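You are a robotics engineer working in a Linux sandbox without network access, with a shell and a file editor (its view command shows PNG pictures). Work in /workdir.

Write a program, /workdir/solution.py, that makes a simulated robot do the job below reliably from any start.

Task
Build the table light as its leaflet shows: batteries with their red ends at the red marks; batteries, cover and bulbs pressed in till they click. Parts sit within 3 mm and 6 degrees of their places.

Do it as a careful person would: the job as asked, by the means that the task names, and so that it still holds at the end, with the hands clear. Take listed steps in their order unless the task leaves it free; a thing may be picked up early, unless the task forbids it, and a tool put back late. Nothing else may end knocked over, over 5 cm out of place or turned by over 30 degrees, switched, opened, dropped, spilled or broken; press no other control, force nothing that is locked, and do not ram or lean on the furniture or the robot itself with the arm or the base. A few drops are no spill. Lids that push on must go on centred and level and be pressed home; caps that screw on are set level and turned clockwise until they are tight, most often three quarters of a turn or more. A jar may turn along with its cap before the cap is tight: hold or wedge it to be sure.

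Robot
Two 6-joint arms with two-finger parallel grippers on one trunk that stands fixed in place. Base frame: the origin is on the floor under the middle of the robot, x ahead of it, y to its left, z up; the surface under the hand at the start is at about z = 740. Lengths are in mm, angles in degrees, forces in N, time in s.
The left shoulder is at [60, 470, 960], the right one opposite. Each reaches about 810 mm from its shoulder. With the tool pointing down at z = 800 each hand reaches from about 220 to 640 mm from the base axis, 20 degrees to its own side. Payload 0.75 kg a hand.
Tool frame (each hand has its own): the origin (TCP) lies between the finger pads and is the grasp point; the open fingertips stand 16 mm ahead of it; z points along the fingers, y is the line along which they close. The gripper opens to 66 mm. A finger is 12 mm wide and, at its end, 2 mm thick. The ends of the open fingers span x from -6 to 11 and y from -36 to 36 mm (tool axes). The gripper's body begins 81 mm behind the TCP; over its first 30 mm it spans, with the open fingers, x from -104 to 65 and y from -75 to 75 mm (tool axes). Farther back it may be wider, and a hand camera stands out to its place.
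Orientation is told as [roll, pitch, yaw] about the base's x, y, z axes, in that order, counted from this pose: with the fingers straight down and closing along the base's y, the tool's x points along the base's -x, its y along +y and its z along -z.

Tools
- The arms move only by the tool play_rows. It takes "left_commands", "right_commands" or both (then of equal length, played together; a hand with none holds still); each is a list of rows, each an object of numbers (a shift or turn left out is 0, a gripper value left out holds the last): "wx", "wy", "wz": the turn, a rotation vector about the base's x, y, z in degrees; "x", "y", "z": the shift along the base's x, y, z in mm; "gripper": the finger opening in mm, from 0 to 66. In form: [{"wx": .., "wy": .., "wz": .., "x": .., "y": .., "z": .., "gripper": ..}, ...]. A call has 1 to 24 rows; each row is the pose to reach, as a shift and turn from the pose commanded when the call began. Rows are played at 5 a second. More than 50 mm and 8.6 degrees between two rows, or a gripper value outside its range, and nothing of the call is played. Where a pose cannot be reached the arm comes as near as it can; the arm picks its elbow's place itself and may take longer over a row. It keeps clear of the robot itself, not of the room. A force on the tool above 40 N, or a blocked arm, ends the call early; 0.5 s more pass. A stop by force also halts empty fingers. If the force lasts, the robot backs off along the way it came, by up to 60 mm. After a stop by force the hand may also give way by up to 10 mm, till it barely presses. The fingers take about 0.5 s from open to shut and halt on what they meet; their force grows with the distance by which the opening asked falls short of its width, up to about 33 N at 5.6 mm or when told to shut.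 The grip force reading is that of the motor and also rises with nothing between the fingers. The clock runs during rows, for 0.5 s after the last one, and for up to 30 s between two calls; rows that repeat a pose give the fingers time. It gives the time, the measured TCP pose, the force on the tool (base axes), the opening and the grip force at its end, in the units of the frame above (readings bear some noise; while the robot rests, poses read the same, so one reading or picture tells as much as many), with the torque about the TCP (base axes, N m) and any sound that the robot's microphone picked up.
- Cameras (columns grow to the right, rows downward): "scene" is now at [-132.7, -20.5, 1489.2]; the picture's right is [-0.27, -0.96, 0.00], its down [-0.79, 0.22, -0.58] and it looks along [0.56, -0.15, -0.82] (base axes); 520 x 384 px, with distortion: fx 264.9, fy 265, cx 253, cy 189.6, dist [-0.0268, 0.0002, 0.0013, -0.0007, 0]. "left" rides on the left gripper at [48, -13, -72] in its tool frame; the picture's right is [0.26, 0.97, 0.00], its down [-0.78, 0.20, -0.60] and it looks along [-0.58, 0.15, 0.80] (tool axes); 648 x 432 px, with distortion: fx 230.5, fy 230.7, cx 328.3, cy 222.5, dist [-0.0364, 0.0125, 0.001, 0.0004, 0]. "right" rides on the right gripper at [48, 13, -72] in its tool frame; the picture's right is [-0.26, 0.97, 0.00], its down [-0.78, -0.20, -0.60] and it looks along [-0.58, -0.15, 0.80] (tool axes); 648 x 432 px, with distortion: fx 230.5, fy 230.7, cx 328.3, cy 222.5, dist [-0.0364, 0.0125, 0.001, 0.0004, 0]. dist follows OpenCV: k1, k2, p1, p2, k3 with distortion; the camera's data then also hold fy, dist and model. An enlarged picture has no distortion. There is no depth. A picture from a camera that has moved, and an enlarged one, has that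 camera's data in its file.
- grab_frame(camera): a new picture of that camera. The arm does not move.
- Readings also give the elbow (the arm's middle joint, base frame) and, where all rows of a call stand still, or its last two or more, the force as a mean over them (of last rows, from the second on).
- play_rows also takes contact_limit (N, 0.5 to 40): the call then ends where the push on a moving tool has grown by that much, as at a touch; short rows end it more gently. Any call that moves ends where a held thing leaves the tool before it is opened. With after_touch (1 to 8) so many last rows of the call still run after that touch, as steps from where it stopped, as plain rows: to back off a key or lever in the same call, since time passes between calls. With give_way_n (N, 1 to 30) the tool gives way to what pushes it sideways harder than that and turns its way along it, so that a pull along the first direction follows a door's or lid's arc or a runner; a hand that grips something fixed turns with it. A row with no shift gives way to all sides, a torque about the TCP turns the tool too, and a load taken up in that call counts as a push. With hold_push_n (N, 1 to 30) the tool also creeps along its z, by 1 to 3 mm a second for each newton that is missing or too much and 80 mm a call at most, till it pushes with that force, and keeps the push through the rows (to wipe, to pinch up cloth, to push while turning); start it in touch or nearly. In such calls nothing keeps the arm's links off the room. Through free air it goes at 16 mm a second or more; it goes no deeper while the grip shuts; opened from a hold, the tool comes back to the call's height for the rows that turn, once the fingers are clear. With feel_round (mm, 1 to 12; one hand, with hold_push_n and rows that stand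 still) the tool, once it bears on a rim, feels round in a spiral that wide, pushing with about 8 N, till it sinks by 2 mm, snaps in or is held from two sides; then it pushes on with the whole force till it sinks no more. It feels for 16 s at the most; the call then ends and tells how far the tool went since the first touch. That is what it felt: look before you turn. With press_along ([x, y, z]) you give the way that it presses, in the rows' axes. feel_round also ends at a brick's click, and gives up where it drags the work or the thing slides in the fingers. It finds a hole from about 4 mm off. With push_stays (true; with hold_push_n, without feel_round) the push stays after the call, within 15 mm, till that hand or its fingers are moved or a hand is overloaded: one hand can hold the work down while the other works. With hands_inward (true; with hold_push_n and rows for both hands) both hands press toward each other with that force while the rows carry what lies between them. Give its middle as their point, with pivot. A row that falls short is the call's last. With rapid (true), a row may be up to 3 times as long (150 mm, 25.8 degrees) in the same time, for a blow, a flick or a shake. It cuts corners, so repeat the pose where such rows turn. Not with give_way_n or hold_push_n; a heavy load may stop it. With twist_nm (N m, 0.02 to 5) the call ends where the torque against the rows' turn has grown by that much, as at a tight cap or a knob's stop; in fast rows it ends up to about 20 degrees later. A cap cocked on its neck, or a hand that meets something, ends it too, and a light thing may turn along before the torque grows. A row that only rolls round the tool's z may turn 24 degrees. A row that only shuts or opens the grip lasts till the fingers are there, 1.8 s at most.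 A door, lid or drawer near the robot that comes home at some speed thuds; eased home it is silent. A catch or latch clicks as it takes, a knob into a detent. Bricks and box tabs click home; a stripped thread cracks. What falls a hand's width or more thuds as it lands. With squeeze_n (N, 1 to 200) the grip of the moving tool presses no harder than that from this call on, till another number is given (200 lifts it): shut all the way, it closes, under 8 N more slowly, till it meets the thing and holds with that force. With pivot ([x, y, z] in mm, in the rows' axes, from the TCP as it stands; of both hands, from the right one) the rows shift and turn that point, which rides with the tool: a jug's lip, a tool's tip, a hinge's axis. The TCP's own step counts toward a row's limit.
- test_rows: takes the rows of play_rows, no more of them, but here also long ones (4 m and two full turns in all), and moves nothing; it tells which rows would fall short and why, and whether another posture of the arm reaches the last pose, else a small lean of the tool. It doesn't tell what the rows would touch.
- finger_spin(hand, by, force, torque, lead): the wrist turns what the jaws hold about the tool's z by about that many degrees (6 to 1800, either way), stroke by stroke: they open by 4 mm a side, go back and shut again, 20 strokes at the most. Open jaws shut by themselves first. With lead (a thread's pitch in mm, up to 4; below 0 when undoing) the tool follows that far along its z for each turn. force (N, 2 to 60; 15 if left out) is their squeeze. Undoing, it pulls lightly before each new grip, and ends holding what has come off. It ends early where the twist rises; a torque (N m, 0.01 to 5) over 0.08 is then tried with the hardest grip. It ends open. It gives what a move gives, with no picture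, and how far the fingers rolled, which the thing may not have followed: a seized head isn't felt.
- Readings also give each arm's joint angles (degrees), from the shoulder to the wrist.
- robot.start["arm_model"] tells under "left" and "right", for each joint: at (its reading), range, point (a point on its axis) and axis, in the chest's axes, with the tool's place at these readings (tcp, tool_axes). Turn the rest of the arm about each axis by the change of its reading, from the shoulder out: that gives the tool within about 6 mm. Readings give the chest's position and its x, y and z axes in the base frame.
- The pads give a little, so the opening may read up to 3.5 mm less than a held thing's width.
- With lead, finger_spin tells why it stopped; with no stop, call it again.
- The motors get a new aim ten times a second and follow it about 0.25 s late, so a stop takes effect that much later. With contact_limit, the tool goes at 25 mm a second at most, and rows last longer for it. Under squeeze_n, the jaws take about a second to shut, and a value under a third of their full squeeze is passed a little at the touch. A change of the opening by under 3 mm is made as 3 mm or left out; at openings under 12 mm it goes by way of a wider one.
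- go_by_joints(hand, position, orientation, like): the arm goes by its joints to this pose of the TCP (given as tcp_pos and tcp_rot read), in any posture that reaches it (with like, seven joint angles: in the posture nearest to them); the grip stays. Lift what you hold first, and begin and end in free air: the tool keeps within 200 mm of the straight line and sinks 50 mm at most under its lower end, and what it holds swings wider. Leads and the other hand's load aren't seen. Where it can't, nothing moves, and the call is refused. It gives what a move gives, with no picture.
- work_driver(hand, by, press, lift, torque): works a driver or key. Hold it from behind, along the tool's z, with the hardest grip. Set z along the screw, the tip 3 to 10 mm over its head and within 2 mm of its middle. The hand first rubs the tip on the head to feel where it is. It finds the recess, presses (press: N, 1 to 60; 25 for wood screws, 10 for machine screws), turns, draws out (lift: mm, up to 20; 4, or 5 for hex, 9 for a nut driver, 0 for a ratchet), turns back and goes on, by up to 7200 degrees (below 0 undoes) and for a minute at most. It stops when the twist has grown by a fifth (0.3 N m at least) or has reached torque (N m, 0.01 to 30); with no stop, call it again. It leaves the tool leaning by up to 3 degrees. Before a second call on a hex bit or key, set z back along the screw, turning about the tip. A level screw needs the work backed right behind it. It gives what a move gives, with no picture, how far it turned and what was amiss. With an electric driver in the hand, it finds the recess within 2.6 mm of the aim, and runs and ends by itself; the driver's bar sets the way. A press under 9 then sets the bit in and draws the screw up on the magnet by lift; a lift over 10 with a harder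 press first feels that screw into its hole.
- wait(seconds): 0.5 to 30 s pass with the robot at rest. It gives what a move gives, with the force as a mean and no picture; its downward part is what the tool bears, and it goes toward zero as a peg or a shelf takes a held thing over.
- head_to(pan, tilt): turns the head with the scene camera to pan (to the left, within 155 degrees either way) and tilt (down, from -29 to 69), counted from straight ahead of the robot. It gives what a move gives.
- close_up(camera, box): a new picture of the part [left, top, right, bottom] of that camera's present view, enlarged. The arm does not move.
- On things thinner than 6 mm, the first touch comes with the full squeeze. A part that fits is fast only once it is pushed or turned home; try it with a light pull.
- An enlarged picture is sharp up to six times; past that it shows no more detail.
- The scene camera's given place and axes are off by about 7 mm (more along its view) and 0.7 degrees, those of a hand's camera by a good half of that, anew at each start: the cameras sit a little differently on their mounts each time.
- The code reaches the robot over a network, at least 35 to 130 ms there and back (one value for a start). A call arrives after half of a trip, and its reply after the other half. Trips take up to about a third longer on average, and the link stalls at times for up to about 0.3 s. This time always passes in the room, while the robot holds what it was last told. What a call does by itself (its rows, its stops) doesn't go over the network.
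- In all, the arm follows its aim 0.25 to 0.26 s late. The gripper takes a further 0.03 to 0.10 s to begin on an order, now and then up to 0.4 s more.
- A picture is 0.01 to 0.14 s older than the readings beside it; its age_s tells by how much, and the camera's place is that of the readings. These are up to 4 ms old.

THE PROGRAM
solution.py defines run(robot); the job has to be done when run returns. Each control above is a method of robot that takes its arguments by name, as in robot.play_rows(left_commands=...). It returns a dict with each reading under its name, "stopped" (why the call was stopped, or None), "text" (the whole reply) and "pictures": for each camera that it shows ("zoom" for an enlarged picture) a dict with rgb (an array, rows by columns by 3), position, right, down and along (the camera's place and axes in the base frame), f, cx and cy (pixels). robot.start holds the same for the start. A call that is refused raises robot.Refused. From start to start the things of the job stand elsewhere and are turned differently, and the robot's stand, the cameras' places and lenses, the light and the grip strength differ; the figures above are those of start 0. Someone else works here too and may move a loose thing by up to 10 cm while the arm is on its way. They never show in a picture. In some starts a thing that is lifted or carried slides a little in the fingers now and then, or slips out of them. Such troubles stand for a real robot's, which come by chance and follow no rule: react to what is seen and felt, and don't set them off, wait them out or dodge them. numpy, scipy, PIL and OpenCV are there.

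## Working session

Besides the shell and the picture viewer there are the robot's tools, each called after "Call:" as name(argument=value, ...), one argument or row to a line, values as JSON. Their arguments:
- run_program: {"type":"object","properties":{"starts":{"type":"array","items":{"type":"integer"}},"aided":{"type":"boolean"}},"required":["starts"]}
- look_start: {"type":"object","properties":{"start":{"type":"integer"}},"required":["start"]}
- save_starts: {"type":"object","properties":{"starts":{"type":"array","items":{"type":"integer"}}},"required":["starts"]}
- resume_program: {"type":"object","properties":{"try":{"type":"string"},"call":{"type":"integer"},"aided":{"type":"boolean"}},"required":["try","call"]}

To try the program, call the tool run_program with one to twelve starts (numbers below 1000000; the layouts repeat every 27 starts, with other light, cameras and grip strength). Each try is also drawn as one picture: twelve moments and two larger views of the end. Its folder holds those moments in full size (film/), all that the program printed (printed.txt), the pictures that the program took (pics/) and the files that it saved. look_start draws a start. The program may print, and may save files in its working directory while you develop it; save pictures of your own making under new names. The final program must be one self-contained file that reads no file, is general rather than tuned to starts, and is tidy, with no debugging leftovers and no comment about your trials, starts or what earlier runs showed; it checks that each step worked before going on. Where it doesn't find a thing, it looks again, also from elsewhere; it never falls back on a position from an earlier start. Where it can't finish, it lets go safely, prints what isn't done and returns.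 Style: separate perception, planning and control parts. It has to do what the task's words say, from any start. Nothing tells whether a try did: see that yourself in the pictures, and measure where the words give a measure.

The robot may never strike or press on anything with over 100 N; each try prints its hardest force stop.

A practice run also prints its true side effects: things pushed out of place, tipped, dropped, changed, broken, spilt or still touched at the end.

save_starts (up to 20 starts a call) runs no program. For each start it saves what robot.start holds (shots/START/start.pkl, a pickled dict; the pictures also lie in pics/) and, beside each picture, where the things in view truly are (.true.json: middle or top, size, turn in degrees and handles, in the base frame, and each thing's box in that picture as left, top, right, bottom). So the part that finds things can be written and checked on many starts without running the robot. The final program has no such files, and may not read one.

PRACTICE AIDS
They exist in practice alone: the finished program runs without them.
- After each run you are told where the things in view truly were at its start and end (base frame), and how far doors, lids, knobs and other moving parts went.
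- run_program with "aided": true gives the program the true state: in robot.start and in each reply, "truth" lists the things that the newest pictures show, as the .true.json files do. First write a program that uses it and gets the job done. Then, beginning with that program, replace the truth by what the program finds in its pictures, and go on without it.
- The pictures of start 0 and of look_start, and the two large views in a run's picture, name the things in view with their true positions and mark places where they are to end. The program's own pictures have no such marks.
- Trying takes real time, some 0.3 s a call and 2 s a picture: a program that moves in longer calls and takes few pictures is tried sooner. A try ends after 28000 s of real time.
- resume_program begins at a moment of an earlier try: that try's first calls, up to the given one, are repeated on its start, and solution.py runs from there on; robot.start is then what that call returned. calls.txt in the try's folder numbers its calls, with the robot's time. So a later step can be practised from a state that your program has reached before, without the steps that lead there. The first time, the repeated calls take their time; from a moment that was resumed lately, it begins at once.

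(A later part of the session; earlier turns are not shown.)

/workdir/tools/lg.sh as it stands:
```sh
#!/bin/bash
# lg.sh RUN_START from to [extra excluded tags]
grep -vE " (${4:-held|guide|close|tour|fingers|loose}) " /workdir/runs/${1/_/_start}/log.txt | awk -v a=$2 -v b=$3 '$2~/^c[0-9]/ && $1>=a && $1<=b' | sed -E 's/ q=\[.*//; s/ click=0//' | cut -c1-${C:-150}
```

```bash
cd /workdir; ls; wc -l src/*.py; grep -E "MOVE|TROUBLE|search|check|heard" runs/033_start37/log.txt | cut -c1-190 | head -120
```

```text
__pycache__
exp
pics
runs
shots
solution.py
src
start0
tools
v
    70 src/a_geom.py
   226 src/b_shapes.py
    84 src/c_things.py
   143 src/d_arm.py
   242 src/e_track.py
   125 src/f_calib.py
    99 src/g_eyes.py
   141 src/h_paint.py
   331 src/i_find.py
    96 src/i_gauge.py
   146 src/i_world.py
   138 src/j_room.py
   466 src/k_plan.py
   220 src/m_control.py
   316 src/n_scout.py
   390 src/o_carry.py
   187 src/p_build.py
  3420 total
53 c47 58s search missing={} doubtful=bulb[200. 119.]0.36
57 c50 74s search missing={} doubtful=bulb[200. 117.]0.40
71 c75 106s MOVE part=battery at=[514 156 755] arm=left cost=1.05 to=[312 -93 779] seat=True
115 c110 148s heard what=snap
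117 c113 152s MOVE part=battery at=[570 91 755] arm=left cost=1.68 to=[370 -96 779] seat=True
157 c144 188s heard what=snap
160 c160 199s MOVE part=cover at=[581 -268 756] arm=right cost=0.46 to=[363 -94 770] seat=True
196 c187 233s heard what=snap
199 c201 241s MOVE part=stem at=[242 201 778] arm=left cost=0.22 to=[264 -35 752] seat=True
246 c235 293s MOVE part=stem at=[417 155 778] arm=left cost=0.30 to=[465 -45 752] seat=True
290 c267 338s MOVE part=stem at=[359 195 790] arm=left cost=0.11 to=[315 -33 752] seat=True
337 c301 385s MOVE part=stem at=[327 23 780] arm=left cost=0.19 to=[416 -41 752] seat=True
406 c351 448s MOVE part=stem at=[490 268 798] arm=left cost=0.11 to=[365 -36 752] seat=True
449 c391 490s MOVE part=bulb at=[560 321 748] arm=left cost=1.52 to=[364 -37 844] seat=True
490 c421 537s TROUBLE why=bulb: no click here, so it is tried elsewhere
506 c432 551s heard what=snap
508 c435 555s MOVE part=bulb at=[569 239 755] arm=left cost=1.98 to=[366 -38 844] seat=True
547 c466 599s heard what=snap
549 c469 604s MOVE part=bulb at=[200 117 747] arm=right cost=2.35 to=[415 -41 824] seat=True
575 c489 651s TROUBLE why=stem: not found where it was
582 c503 666s TROUBLE why=stem: not found where it was
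588 c517 681s TROUBLE why=stem: not found where it was
616 c536 701s MOVE part=bulb at=[440 116 769] arm=left cost=0.83 to=[414 -41 824] seat=True
656 c567 743s heard what=snap
658 c570 748s MOVE part=bulb at=[412 88 755] arm=left cost=5.89 to=[465 -44 804] seat=True
718 c620 812s heard what=thud
733 c633 827s TROUBLE why=bulb: no click here, so it is tried elsewhere
735 c634 831s TROUBLE why=the left arm stopped: stopped in row 7 (left hand): the held thing left the tool; the commanded pose is now the measured one
741 c650 842s check name=stem share=0.07 n=123
749 c654 855s search missing={} doubtful=stem[387. -46.]0.29
753 c656 858s search missing={} doubtful=stem[385. -49.]0.34
779 c684 889s search missing={'stem': 1} doubtful=yellow[ 345. -369.]0.52 bulb[ 403. -135.]0.47
786 c690 908s search missing={'stem': 1} doubtful=yellow[ 345. -369.]0.52 bulb[ 403. -135.]0.47
793 c696 920s search missing={'stem': 1} doubtful=yellow[ 345. -369.]0.52 bulb[ 403. -135.]0.47
800 c702 934s search missing={} doubtful=yellow[ 345. -369.]0.52 bulb[ 403. -135.]0.47 stem[389. -47.]0.37
826 c730 972s search missing={'stem': 1} doubtful=yellow[ 344. -368.]0.51
833 c736 991s search missing={} doubtful=yellow[ 344. -368.]0.51 stem[393. -48.]0.33
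837 c738 995s search missing={} doubtful=yellow[ 344. -368.]0.51 stem[385. -48.]0.52
863 c766 1038s search missing={} doubtful=stem[390. -47.]0.29 yellow[ 345. -368.]0.53
867 c768 1049s search missing={'stem': 1} doubtful=yellow[ 345. -368.]0.53
874 c773 1060s search missing={'stem': 1} doubtful=yellow[ 345. -368.]0.53
881 c778 1071s search missing={} doubtful=yellow[ 345. -368.]0.53 stem[378. -59.]0.34
882 c778 1071s MOVE part=stem at=[378 -59 795] arm=right cost=8.59 to=[380 -243 745] seat=False
889 c782 1087s TROUBLE why=stem: not found where it was
894 c795 1096s search missing={} doubtful=yellow[ 345. -368.]0.53 stem[383. -53.]0.32
898 c797 1098s search missing={} doubtful=yellow[ 345. -368.]0.53 stem[393. -48.]0.36
924 c825 1129s search missing={} doubtful=stem[386. -48.]0.47 yellow[ 344. -368.]0.52 bulb[ 402. -135.]0.52
928 c827 1140s search missing={} doubtful=yellow[ 344. -368.]0.52 bulb[ 402. -135.]0.52 stem[381. -52.]0.41
954 c855 1180s search missing={'stem': 1} doubtful=yellow[ 345. -368.]0.51 bulb[ 403. -135.]0.47
961 c860 1196s search missing={'stem': 1} doubtful=yellow[ 345. -368.]0.51 bulb[ 403. -135.]0.47
968 c865 1206s search missing={'stem': 1} doubtful=yellow[ 345. -368.]0.51 bulb[ 403. -135.]0.47
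975 c871 1219s search missing={} doubtful=yellow[ 345. -368.]0.51 bulb[ 403. -135.]0.47 stem[380. -58.]0.32
976 c871 1219s MOVE part=stem at=[380 -58 800] arm=right cost=9.24 to=[510 -491 753] seat=False
992 c884 1250s TROUBLE why=the grip missed
1002 c899 1260s search missing={'stem': 1} doubtful=yellow[ 345. -368.]0.51 bulb[ 403. -135.]0.47
1009 c904 1267s search missing={'stem': 1} doubtful=yellow[ 345. -368.]0.51 bulb[ 403. -135.]0.47
1035 c932 1298s search missing={'stem': 1} doubtful=bulb[ 402. -135.]0.52
1042 c937 1312s search missing={} doubtful=bulb[ 402. -135.]0.52 stem[390. -41.]0.42
1046 c940 1320s search missing={'stem': 1} doubtful=bulb[ 402. -135.]0.52
1053 c944 1328s search missing={'stem': 1} doubtful=bulb[ 402. -135.]0.52
1079 c972 1362s search missing={} doubtful=stem[387. -43.]0.47
1105 c1000 1400s search missing={} doubtful=yellow[ 345. -368.]0.51 bulb[ 403. -135.]0.43
1109 c1002 1409s search missing={} doubtful=yellow[ 345. -368.]0.51 bulb[ 403. -136.]0.50
1110 c1002 1409s TROUBLE why=UPSET no way is found to bring a stem to its place
1136 c1030 1447s search missing={} doubtful=stem[388. -42.]0.41 yellow[ 344. -368.]0.52 bulb[ 402. -135.]0.52
1140 c1032 1457s search missing={} doubtful=yellow[ 344. -368.]0.52 bulb[ 402. -135.]0.52 stem[382. -39.]0.48
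1166 c1060 1493s search missing={} doubtful=stem[387. -41.]0.39 yellow[ 345. -368.]0.47 bulb[ 403. -135.]0.45
1173 c1064 1503s search missing={} doubtful=yellow[ 345. -368.]0.47 stem[382. -44.]0.33 bulb[ 403. -135.]0.55
1199 c1092 1546s search missing={} doubtful=stem[387. -41.]0.47 yellow[ 345. -367.]0.49 bulb[ 403. -136.]0.50
1200 c1092 1546s TROUBLE why=UPSET no way is found to bring a stem to its place
1226 c1120 1586s search missing={} doubtful=stem[392. -41.]0.49 yellow[ 344. -368.]0.49
1252 c1148 1626s search missing={} doubtful=stem[389. -39.]0.51 yellow[ 344. -368.]0.51 bulb[ 402. -135.]0.54
1278 c1176 1666s search missing={} doubtful=stem[388. -41.]0.42 yellow[ 344. -368.]0.55
1282 c1178 1677s search missing={} doubtful=yellow[ 344. -368.]0.55 stem[380. -48.]0.39
1283 c1178 1677s TROUBLE why=UPSET no way is found to bring a stem to its place
```

```bash
cd /workdir; cat src/o_carry.py
```

```text
# ======================================================================================
# Control, part 3: picking parts up
# ======================================================================================

PADS = np.array([PAD_X, 0.0, 10.0])


class Lost(Trouble):
    """A thing is not where it should be."""


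class Blocked(Trouble):
    """A hand cannot get to a part."""


def centred(hold, nominal):
    """A part's pose in the tool frame once the pads have drawn it to their middle and squared it."""
    error = twist_between(nominal, hold, PADS) * [1, 0, 1, 0.3, 1, 0.3]
    error[[3, 5]] = error[[3, 5]].clip(-1.5, 1.5)
    return twist_pose(error, PADS) @ nominal


def take_hold(arm, tool, grip, opening):
    """Lowers the open hand from above to the tool pose and grips. Gives the joints' sag, and
    leaves the hand open and above again if that fails."""
    up = way_in(tool)
    arm.glide(shifted(tool, 31 * up), opening=opening)
    sag = arm.sag
    arm.close_in(PADS, apply(tool, PADS) + 21 * up, 1.3, up)
    blocked = arm.come_down(PADS, apply(tool, PADS), 1.1, up) > 3.5
    if not blocked:
        arm.set_opening(0, squeeze_n=grip.squeeze)
    note('grip', miss=twist_between(tool, arm.tool), width=arm.width, f=arm.force, ff=arm.reply[arm.hand + '_finger_force'])  #D
    if blocked or not grip.width - 5 < arm.width < grip.width + 3:
        arm.set_opening(opening, squeeze_n=FULL_SQUEEZE)
        arm.glide(shifted(tool, HOVER * up), 9, sag)
        raise Blocked("the fingers met something on the way down") if blocked else Trouble("the grip missed")
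    return sag


class Carry:
    """One part in one hand, from its pick to its release."""

    def __init__(self, crew, planner, move):
        self.crew, self.planner, self.bench, self.move = crew, planner, planner.bench, move
        self.part, self.arm = move.part, move.arm
        self.hold, self.origin = None, None  # the part's pose in the tool frame; the spot it was taken from
        self.aimed = move.tool  # the tool's last goal

    @property
    def holding(self):
        return self.arm.load is not None and self.arm.width > self.move.grip.width - 6

    @property
    def grip(self):
        """The grip as it has turned out."""
        return Grip(inv(self.hold), self.move.grip.width, self.move.grip.squeeze, 0.0)

    def view(self, margin, least=0.3, also=()):
        """A view from the hand of the part, with so many mm round it, and of further points."""
        points = self.part.centre + (self.part.reach + margin) * directions(30)
        return self.crew.eyes.from_hand(self.arm, np.vstack([points, *also]), least)

    def inspect(self):
        """Measures the part from close by and suits the move to that; gives by how much higher than
        on the map the hand sees it."""
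        part, bench, failed = self.part, self.bench, []
        for _ in range(4):
            move = self.move
            self.crew.travel(self.arm, self.planner.look_posture(move, failed), bench.obstacles(), FULL_OPENING)
            view = self.view(14)
            T0 = part.T  #D
            if not gauge_loose(part, view, bench, lenient=part.credit >= FOUND_AGAIN):
                if failed:
                    raise Lost(f"{part.name}: not found where it was")
                failed.append(self.arm.q)
                continue
            rival = part.name == "stem" and abs(part.T[2, 2]) < 0.7 and likelier_stem(part, view, bench)
            if rival:
                bench.parts[bench.parts.index(part)] = rival
                raise Blocked("stem: it is of another length")
            gauge_ground(part, view, bench)
            over = bench.settle(part, view.eye)
            self.move = self.planner.revised(move)
            if self.move is None:
                raise Blocked(f"{part.name}: out of reach where it is")
            note('inspect', d=twist_between(T0, part.T, part.centre), over=over, grip=rotvec(TOOL_DOWN @ self.move.grip.T[:3, :3]), w=self.move.grip.width, open=self.move.opening, cost=self.move.cost)  #D
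            self.arm = self.move.arm
            if self.arm is move.arm and np.linalg.norm(twist_between(move.tool, self.move.tool)[3:]) < 28:
                break
        return over

    def pick(self):
        over = self.inspect()
        arm, part, move = self.arm, self.part, self.move
        self.aimed = shifted(move.tool, over * UP + self.planner.easing(move))
        self.origin, up = Spot(part.T), way_in(move.tool)
        note('eased', by=self.aimed[:2, 3] - move.tool[:2, 3]) if (self.aimed[:2, 3] != move.tool[:2, 3]).any() else None  #D
        self.crew.travel(arm, arm.posture_for(shifted(self.aimed, HOVER * up)), self.bench.obstacles(), move.opening)
        sag = self.take(shifted(part.T, over * UP), self.aimed, move.opening)
        arm.glide(shifted(arm.tool, HOVER * up), 9, sag)
        self.look()

    def take(self, T, tool, opening):
        """Grips the part, which is at T, with the tool at that pose; gives the joints' sag."""
        arm, part, grip = self.arm, self.part, self.move.grip
        sag = take_hold(arm, tool, grip, opening)
        met = inv(arm.tool) @ T
        self.hold = centred(met, like(part.shape, inv(grip.T), met))
        arm.load = apply(self.hold, part.corners)
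        return sag

    def look(self, least=0.3, also=()):
        """Measures how the part sits in the hand, in a view that shows further points too; gives that."""
        arm, part = self.arm, self.part
        part.T = arm.tool @ self.hold
        if not self.holding:
            raise Lost(f"{part.name}: it slipped out of the fingers")
        view = self.view(6, least, also)
        fit = gauge_held(part, view, arm.tool, self.bench.sight_blockers(but=part))
        note('held', view, [Thing(part.name, part.shape, fit.T)], share=fit.share, n=fit.count, d=twist_between(self.hold, inv(arm.tool) @ fit.T, PADS), w=arm.width)  #D
        if fit.share > 0.45:
            self.hold = inv(arm.tool) @ fit.T
        part.T, arm.load = arm.tool @ self.hold, apply(self.hold, part.corners)
        return view


# ======================================================================================
# Control, part 4: putting parts in place
# ======================================================================================

HOME = 2.1  # how far over its place a part may be seen when it is down
BOTTOM = 1.0  # a part that gets lower than this over its place has sunk past its click
ENTERING_PUSHES = ((3.0, 0.0), (7.0, 0.0), (5.0, 3.0))  # newtons, and mm of stirring
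SEATING_PUSHES = (3.0, 8.0, 15.0)
CLICK_PUSHES = (0.2, 0.45, 0.66)  # as shares of the fingers' squeeze: beyond that a part slides
TOP_PUSHES = (8.0, 20.0, 29.0)
TOP_OPENINGS = {"battery": 6.0, "cover": 12.0, "bulb": 6.0}
# Where a part is aimed in each attempt, in mm along the camera's sight and across it.
AIMS = [(0, 0), (0, 0), (1.3, 0), (-1.3, 0), (0, 1.3), (0, -1.3)]


class Misfit(Trouble):
    """A part does not belong in the seat in which it is tried."""


class Placing:
    """The putting of a held part on a spot."""

    def __init__(self, carry, spot):
        self.carry, self.spot, self.arm, self.part, self.bench = carry, spot, carry.arm, carry.part, carry.bench
        self.target = None  # the spot's pose as the hand's camera shows it
        self.sag = None  # the joints' sag before the part touches anything
        self.release, self.arm.clicked = FULL_OPENING, False

    @property
    def clicked(self):
        return self.spot.clicks and self.arm.clicked

    @property
    def lead(self):
        """The point of the part that has to find its way in, in the tool frame."""
        upright = isinstance(self.part.shape, Turned) and abs(self.part.T[2, 2]) > 0.9
        return apply(self.carry.hold, np.zeros(3) if upright else self.part.middle)

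    def tool_over(self, height):
        """The tool's pose when the part is so high over the target."""
        return shifted(self.target, height * UP) @ inv(self.carry.hold)

    def goal(self, height):
        return apply(self.tool_over(height), self.lead)

    @property
    def off(self):
        """How far the lead is from where it is to end."""
        return apply(self.arm.tool, self.lead) - self.goal(0)

    def is_within(self, height):
        """Whether the part is in its guide, and lower over the target than that."""
        return self.off[2] < height and np.hypot(*self.off[:2]) < 8

    def carry_out(self):
        self.bring_over()
        if self.spot.guide:
            self.insert()
        else:
            self.lay_down()

    def look(self, guide_may_hide=False):
        """Measures both the part in the hand and the spot."""
        spot = self.spot
        if spot.guide:
            least = 0.3 if spot.guide.name == "stem" else 0.55
            self.sight(self.carry.look(least, spot.T[:3, 3] + 32 * directions(20)), guide_may_hide)
        else:
            self.carry.look()
            self.target = like(self.part.shape, spot.T, self.part.T)

    def sight(self, view, guide_may_hide):
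        """Sets the target by how the view shows the guide; the map of the base follows that."""
        bench, spot, guide = self.bench, self.spot, self.spot.guide
        seen = gauge_guide(guide, view, bench.sight_blockers(but=guide))
        note('guide', view, [Thing(guide.name, guide.shape, seen.T), self.part], bench.sight_blockers(but=guide), share=seen.share, n=seen.count, d=twist_between(guide.T, seen.T, spot.T[:3, 3]))  #D
        if not (guide_may_hide and seen.count < (75 if "shade" in self.part.name else 55)):
            if seen.share < 0.5 or seen.count < 20:
                raise Lost(f"{guide.name}: not found where it was")
            self.target = seen.T @ spot.local
            if guide is bench.base:
                bench.move_base(seen.T)
            elif spot.seat:
                bench.move_base(shifted(bench.base.T, apply(seen.T, guide.middle) - guide.centre))
        self.target = like(self.part.shape, self.target, self.part.T)

    def bring_over(self):
        """Carries the part to above the spot, anew if either turns out to have shifted."""
        arm, part, carry = self.arm, self.part, self.carry
        for _ in range(3):
            plan = carry.planner.put_pose(arm, part, self.spot, carry.grip)
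            if plan is None:
                raise Trouble(f"{part.name}: it cannot be put there as it sits in the fingers")
            carry.aimed, self.release = plan
            above = arm.posture_for(shifted(carry.aimed, self.spot.hover * UP))
            carry.crew.travel(arm, above, self.bench.obstacles(but=part))
            self.look()
            if np.linalg.norm(twist_between(carry.aimed, self.tool_over(0))) < 14:
                return
        raise Trouble(f"{part.name}: it keeps shifting")

    def lay_down(self):
        arm = self.arm
        arm.glide(self.tool_over(12))
        self.sag = arm.sag
        arm.close_in(self.lead, self.goal(0), 3.0)
        arm.press(arm.aim, self.lead, 2.0)
        arm.relax(self.sag)
        self.part.T = arm.tool @ self.carry.hold
        self.bench.settle(self.part)
        self.let_go(self.spot.hover)

    def insert(self):
        """Puts the part into its guide and lets go of it there. A click counts, whatever follows it."""
        part, seat = self.part, self.spot.seat
        try:
            self.work_in()
        except Trouble:
            if not self.clicked:
                raise
        if self.clicked:
            self.bench.seat(part, seat)
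            return self.let_go(self.spot.hover)
        self.let_go(self.spot.hover)
        self.confirm()
        if seat:
            self.bench.seat(part, seat, mute=seat.clicks)

    def work_in(self):
        for aim in AIMS:
            self.line_up(*aim)
            if self.go_in():
                return
            self.lift_out()
            self.look()
        raise Trouble(f"{self.part.name}: it does not go in")

    def line_up(self, along, across):
        """Turns the part as it has to be on its way down to just over the spot, and moves the target
        aside by so many mm along the camera's sight and across it."""
        arm, part = self.arm, self.part
        arm.glide(self.tool_over(self.spot.clear + 13))
        self.look()
        for height in (9, 6):
            held = arm.tool @ self.carry.hold
            self.target = like(part.shape, self.target, held)
            if np.linalg.norm(twist_between(held, self.target)[3:]) > min(1.5, 55 / part.reach):
                arm.glide(self.tool_over(self.spot.clear + height))
        sight = unit((self.target[:3, 3] - apply(arm.tool, arm.mount[:3, 3])) * [1, 1, 0])
        self.target, self.sag = shifted(self.target, along * sight + across * np.cross(UP, sight)), arm.sag

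    def go_in(self):
        """One attempt from just over the guide; tells whether the part is to stay as it ends."""
        arm, part, spot, carry = self.arm, self.part, self.spot, self.carry
        over = arm.close_in(self.lead, self.goal(spot.entry + 2), spot.tolerance)
        note('lined', miss=twist_between(self.target, arm.tool @ carry.hold), f=arm.force, q=arm.q)  #D
        if over > 8 and spot.seat and any(seat.rank > spot.seat.rank for seat in self.bench.free_seats(part)):
            self.bench.rule_out(part, spot.seat)
            self.lift_out()
            raise Misfit(f"{part.name}: it does not come down here, so it is tried elsewhere")
        hold, lowest = carry.hold, self.push_in()
        arm.relax(self.sag)
        if self.clicked:
            return True
        slid = max(-self.off[2], 0.0)
        carry.hold = inv(arm.tool) @ shifted(arm.tool @ hold, slid * UP)
        self.look(guide_may_hide=True)
        note('seated', off=twist_between(self.target, part.T), home=self.is_within(HOME), f=arm.force, slid=slid, lowest=lowest)  #D
        if not spot.clicks:
            return self.is_within(HOME)
        bottomed = lowest < BOTTOM and slid < 2 and self.is_within(BOTTOM)
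        if not (bottomed and self.bench.has_choice(part, spot.seat)):
            if not self.is_within(spot.entry - 3):
                return False
            pressed = self.push_on_top()
            if self.clicked:
                return True
            carry.take(part.T, part.T @ inv(hold), self.release)
            self.look(guide_may_hide=True)
            note('retaken', off=twist_between(self.target, part.T), pressed=pressed)  #D
            if not (pressed and self.is_within(2 * HOME)):
                return False
        if part.refusals[spot.seat.rank] >= MOST_REFUSALS:
            return True
        part.refusals[spot.seat.rank] += 1
        self.lift_out()
        raise Misfit(f"{part.name}: no click here, so it is tried elsewhere")

    def push_in(self):
        """Sets the part on its guide with a light push and, if it enters, presses it home: till it
        is down or, if it is to click, till it clicks or slides in the fingers. Gives how low over
        the target it got before the last and hardest push."""
        arm, spot = self.arm, self.spot
        arm.creep(self.lead, self.goal(spot.entry - 2))
        touch = arm.aim
        for newtons, stir in ENTERING_PUSHES:
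            arm.press(touch, self.lead, newtons, stir)
            note('enter', N=newtons, miss=twist_between(self.target, arm.tool @ self.carry.hold), f=arm.force, click=int(self.clicked))  #D
            if self.off[2] < spot.entry - 3 or self.clicked:
                break
        else:
            return self.off[2]
        touch, heights = arm.lowered(touch, spot.entry - 2 - 2 * spot.clicks), [self.off[2]]
        with suppress(Trouble):
            for newtons in arm.squeeze * np.array(CLICK_PUSHES) if spot.clicks else SEATING_PUSHES:
                if self.clicked:
                    break
                arm.press(touch, self.lead, newtons)
                note('press', N=newtons, miss=twist_between(self.target, arm.tool @ self.carry.hold), f=arm.force, click=int(self.clicked), w=arm.width)  #D
                heights.append(self.off[2])
                if heights[-1] < (-1.0 if spot.clicks else 1.3):
                    break
        return min(heights[:3])

    def push_on_top(self):
        """Lets go of the part and presses on its top till it clicks, as the pads' friction alone
        may be too weak for that. Tells whether the fingers stayed on it."""
        arm, part, opening = self.arm, self.part, TOP_OPENINGS[self.part.name]
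        centre = part.centre  #D
        self.let_go(part.top[2] + 10 - apply(arm.tool, FINGER_END.corners)[:, 2].min())
        gauge_loose(part, self.carry.view(14), self.bench)
        tool, point = self.carry.planner.press_pose(arm, part, opening)
        note('topfrom', d=part.centre - centre, point=point, turn=twist_between(arm.tool, tool)[3:], z=tool[:3, 2])  #D
        arm.glide(shifted(tool, 10 * UP), opening=opening)
        goal, stays = apply(tool, point), True
        arm.come_down(point, goal, 0.8)
        touch, height = arm.aim, arm.tool[2, 3]
        with suppress(Trouble):
            for newtons in TOP_PUSHES:
                if stays and not self.clicked:
                    arm.press(arm.lowered(touch, height - arm.tool[2, 3]), point, newtons)
                    off = apply(arm.tool, point) - goal
                    stays = off[2] > -9 and np.hypot(*off[:2]) < 6
                    note('top', N=newtons, off=off, f=arm.force, click=int(self.clicked), w=arm.width)  #D
        arm.relax(self.sag)
        arm.set_opening(opening + 8)
        arm.glide(shifted(arm.tool, 8 * UP), 8, self.sag)
        return stays

    def lift_out(self):
        self.arm.glide(shifted(self.arm.tool, (self.spot.hover - self.off[2]) * UP), 7, self.sag)

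    def let_go(self, height):
        arm = self.arm
        arm.set_opening(self.release, squeeze_n=FULL_SQUEEZE)
        arm.load = None
        arm.glide(shifted(arm.tool, height * way_in(arm.tool)), 8, self.sag)

    def confirm(self):
        """Looks whether the part has stayed where it was put."""
        part = self.part
        part.T = like(part.shape, self.spot.T, part.T)
        view = self.carry.view(25, 0.5)
        if not gauge_loose(part, view, self.bench):
            raise Lost(f"{part.name}: it did not stay where it was put")
        self.sight(view, guide_may_hide=True)
        off = twist_between(like(part.shape, self.target, part.T), part.T)
        note('stayed', off=off)  #D
        if np.hypot(*off[:2]) > 8 or off[2] > 4 or np.linalg.norm(off[3:]) > 6:
            raise Trouble(f"{part.name}: it sits askew")
        part.T = like(part.shape, self.spot.T, part.T)
```

```bash
cd /workdir; cat src/p_build.py; C=200 tools/lg.sh 033_37 658 745
```

```text
# ======================================================================================
# Control, part 5: the job
# ======================================================================================

MOST_FUTILE_MOVES = 14  # in a row, without one more seat filled


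class Builder:
    """Works through the leaflet's steps."""

    def __init__(self, robot):
        self.crew = Crew(robot)
        self.scout = Scout(self.crew)
        self.steps, self.planner, self.bench = [], None, None

    def prepare(self):
        self.steps = self.scout.survey()
        self.bench = self.scout.bench
        self.planner = Planner(self.crew.arms, self.bench)

    def build(self):
        """Works on the first step that is not done, and looks the work over as each step ends."""
        least, futile, upset = len(self.bench.seats), 0, False
        while futile < MOST_FUTILE_MOVES:
            seats = next(filter(None, ([seat for seat in step if seat.part is None] for step in self.steps)), None)
            if seats is None:
                return
            checkpoint(self)  #D
            try:
                if upset:
                    self.start_afresh()
                self.work_on(seats)
                if all(seat.part for seat in seats):
                    self.scout.look_over()
                upset = False
            except Trouble as trouble:
                print(trouble)
                note('TROUBLE', why='UPSET ' + str(trouble))  #D
                futile, upset = futile + 3, True
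            left = sum(seat.part is None for seat in self.bench.seats)
            least, futile = min(least, left), (futile + 1) * (left >= least)
        raise Trouble("too many attempts")

    def start_afresh(self):
        """Empties the hands and maps the bench anew."""
        for arm in self.crew.arms:
            self.crew.retire(arm, self.bench)
        self.scout.take_stock()

    def work_on(self, seats):
        """Makes one move toward filling the seats, or recovers from its failure."""
        carry = Carry(self.crew, self.planner, self.choose(seats))
        move = carry.move  #D
        note('MOVE', part=move.part.name, at=move.part.centre.round(), arm=move.arm.hand, cost=move.cost, to=move.spot.T[:3, 3].round(), seat=bool(move.spot.seat))  #D
        try:
            carry.pick()
        except Trouble as trouble:
            if not carry.holding:
                return self.recover(carry, trouble)
        self.deliver(carry)
        self.crew.back_off(carry.arm)

    def choose(self, seats):
        """The next move; where there is none, the bench is looked over and rearranged for one."""
        planner = self.planner
        self.place_base()
        for looks_left in (2, 1, 0):
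            move = planner.next_move(seats) or planner.next_move(seats, leeway=2.5)
            if not move and self.move_base(planner.best_drag(1.0, urgent=seats)):
                move = planner.next_move(seats)
            move = move or next(filter(None, map(planner.clearing_move, planner.in_the_way(seats))), None)
            if move:
                return move
            if looks_left:
                self.scout.take_stock()
                self.place_base()
        raise Trouble(f"no way is found to bring a {seats[0].name} to its place")

    def deliver(self, carry):
        """Puts a held part where it is to go, or else where it can wait."""
        spot, searches, shifted_base = carry.move.spot, 2, False
        for _ in range(10):
            try:
                if shifted_base:
                    self.scout.look_over()
                    if spot.guide not in self.bench.sight_blockers():
                        raise Trouble(f"the {spot.guide.name} is gone")
                return Placing(carry, spot).carry_out()
            except Trouble as trouble:
                if not carry.holding:
                    return self.recover(carry, trouble)
                print(trouble)
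                note('TROUBLE', why=str(trouble))  #D
                self.crew.back_off(carry.arm)
                if not isinstance(trouble, Misfit):
                    carry.arm.misses.append(carry.aimed)
                shifted_base = isinstance(trouble, Lost) and spot.seat is not None and searches > 0
                searches -= shifted_base
                if not shifted_base:
                    held = carry.arm, carry.part, carry.grip
                    spot = (isinstance(trouble, Misfit) and self.planner.seat_for(*held)
                            or self.planner.rest_for(*held, but=spot) or carry.origin)
        raise Trouble(f"{carry.part.name}: it cannot be put down")

    def recover(self, carry, trouble):
        """Frees the empty hand, and finds out what has become of its part."""
        print(trouble)
        note('TROUBLE', why=str(trouble))  #D
        arm = carry.arm
        if arm.load is not None:
            carry.part.T, arm.load = arm.tool @ carry.hold, None
        self.crew.back_off(arm)
        if self.bench.is_seated(carry.part):
            return
        if not isinstance(trouble, Lost):
            arm.misses.append(carry.aimed)
        if isinstance(trouble, Blocked) or not isinstance(trouble, Lost) and self.scout.finds(carry.part):
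            self.scout.look_over()
        else:
            self.scout.seek(carry.part)

    def place_base(self):
        """Draws the base to where the arms can work on it, unless it has been found fit there."""
        for _ in range(4):
            if self.planner.base_is_settled() or not self.move_base(self.planner.best_drag(4.0)):
                return

    def move_base(self, plan):
        """Drags the base by the plan and finds it again; tells whether there was a plan."""
        if plan is None:
            return False
        arm, grip, path = plan
        try:
            self.drag(arm, grip, path)
        except Trouble as trouble:
            print(trouble)
            note('TROUBLE', why=str(trouble))  #D
            arm.misses.append(path[0] @ grip.T)
            arm.set_opening(grip.width + 10)
            self.crew.back_off(arm)
        self.scout.look_over()
        return True

    def drag(self, arm, grip, path):
        crew, bench, opening = self.crew, self.bench, grip.width + 10
        crew.travel(arm, arm.posture_for(shifted(path[0] @ grip.T, HOVER * UP)), bench.obstacles(), FULL_OPENING)
        view = crew.eyes.from_hand(arm, apply(bench.base.T, bench.base.corners), 0.55)
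        seen = gauge_guide(bench.base, view, bench.parts)
        note('dragfrom', view, [Thing('base', bench.base.shape, seen.T)], share=seen.share, d=twist_between(bench.base.T, seen.T), at=flat_place(path[0]), to=flat_place(path[-1]))  #D
        if seen.share < 0.6:
            raise Lost("base: not found where it was")
        sag = take_hold(arm, seen.T @ grip.T, grip, opening)
        level = shifted(path, (seen.T[2, 3] - TABLE_Z) * UP) @ grip.T
        arm.follow(list(arm.posture_for(level[2::2])), speed=18)
        note('dragged', off=twist_between(level[-1], arm.tool), f=arm.force, w=arm.width)  #D
        arm.relax(sag)
        bench.move_base(arm.tool @ inv(grip.T))
        arm.set_opening(opening)
        arm.glide(shifted(arm.tool, HOVER * UP), 9, sag)

    def finish(self):
        """Lets go of what is still held, clears the hands and tells what is not done."""
        if self.bench:
            for arm in self.crew.arms:
                try:
                    self.crew.retire(arm, self.bench)
                except Trouble as trouble:
                    print(f"The {arm.hand} hand could not be parked: {trouble}")
        open_seats = [seat.name for step in self.steps for seat in step if seat.part is None]
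        open_seats += [f"the click of a {seat.name}" for step in self.steps for seat in step if seat.mute]
        if not self.steps or open_seats:
            print("Not done:", ", ".join(open_seats) or "the whole light")
        else:
            print("The light is built.")


def run(robot):
    builder = Builder(robot)
    try:
        builder.prepare()
        builder.build()
    except Exception as fault:
        print("Stopped:", fault)
        import traceback; traceback.print_exc() if not isinstance(fault, Trouble) else None  #D
    builder.finish()
658 c570 748s MOVE part=bulb at=[412 88 755] arm=left cost=5.89 to=[465 -44 804] seat=True
662 c572 756s inspect d=[-0.3 1.8 0.1 0.9 0.3 -0.7] over=1.01 grip=[0.0 -70 0.0] w=13.40 open=19.40 cost=5.96
679 c587 773s grip miss=[1.6 -0.9 0.1 1.0 -0.1 -0.0] width=12.40 f=[-5.4 6.6 6.8] ff=14.60
699 c603 792s lined miss=[0.9 -0.3 10.5 0.2 -0.4 -0.4] f=[3.9 -3.1 -1.9]
701 c605 794s enter N=3.00 miss=[-1.6 2.3 4.3 0.3 -0.8 -0.5] f=[4.0 -3.6 0.8]
702 c606 796s press N=2.74 miss=[-1.3 2.3 4.3 0.2 -0.9 -0.5] f=[0.2 -0.8 2.3] w=12.40
703 c607 797s press N=6.17 miss=[-1.7 1.9 3.7 -0.1 -0.9 -0.6] f=[-4.2 1.8 7.4] w=12.40
704 c608 798s press N=9.04 miss=[-1.6 1.8 3.5 -0.2 -0.8 -0.5] f=[1.6 -1.5 9.1] w=12.40
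708 c610 799s seated off=[-0.1 -0.1 3.6 0.1 0.7 -0.0] home=False f=[1.9 -0.3 0.9] slid=0.00 lowest=3.74
711 c613 803s topfrom d=[1.1 -0.0 -2.3] point=[10.6 0.0 10.0] turn=[-4.0 0.6 -0.0] z=[-0.1 -0.9 -0.3]
715 c617 808s top N=8.00 off=[-0.4 -0.8 -2.0] f=[-0.7 0.4 9.3] w=7.00
716 c618 810s top N=20.00 off=[2.0 1.0 -3.2] f=[-2.0 3.1 23.4] w=7.30
717 c619 811s top N=29.00 off=[4.5 2.9 -3.8] f=[-1.3 2.4 30.4] w=7.60
718 c620 812s heard what=thud
728 c631 825s grip miss=[-0.5 -0.0 0.2 -1.5 -1.8 1.0] width=12.40 f=[2.3 -0.2 2.6] ff=14.00
732 c632 825s retaken off=[0.2 3.1 0.8 2.6 -0.3 0.1] pressed=True
733 c633 827s TROUBLE why=bulb: no click here, so it is tried elsewhere
740 c650 842s base share=0.68 place=[361.5 -65.2 -3.9]
741 c650 842s check name=stem share=0.07 n=123
```

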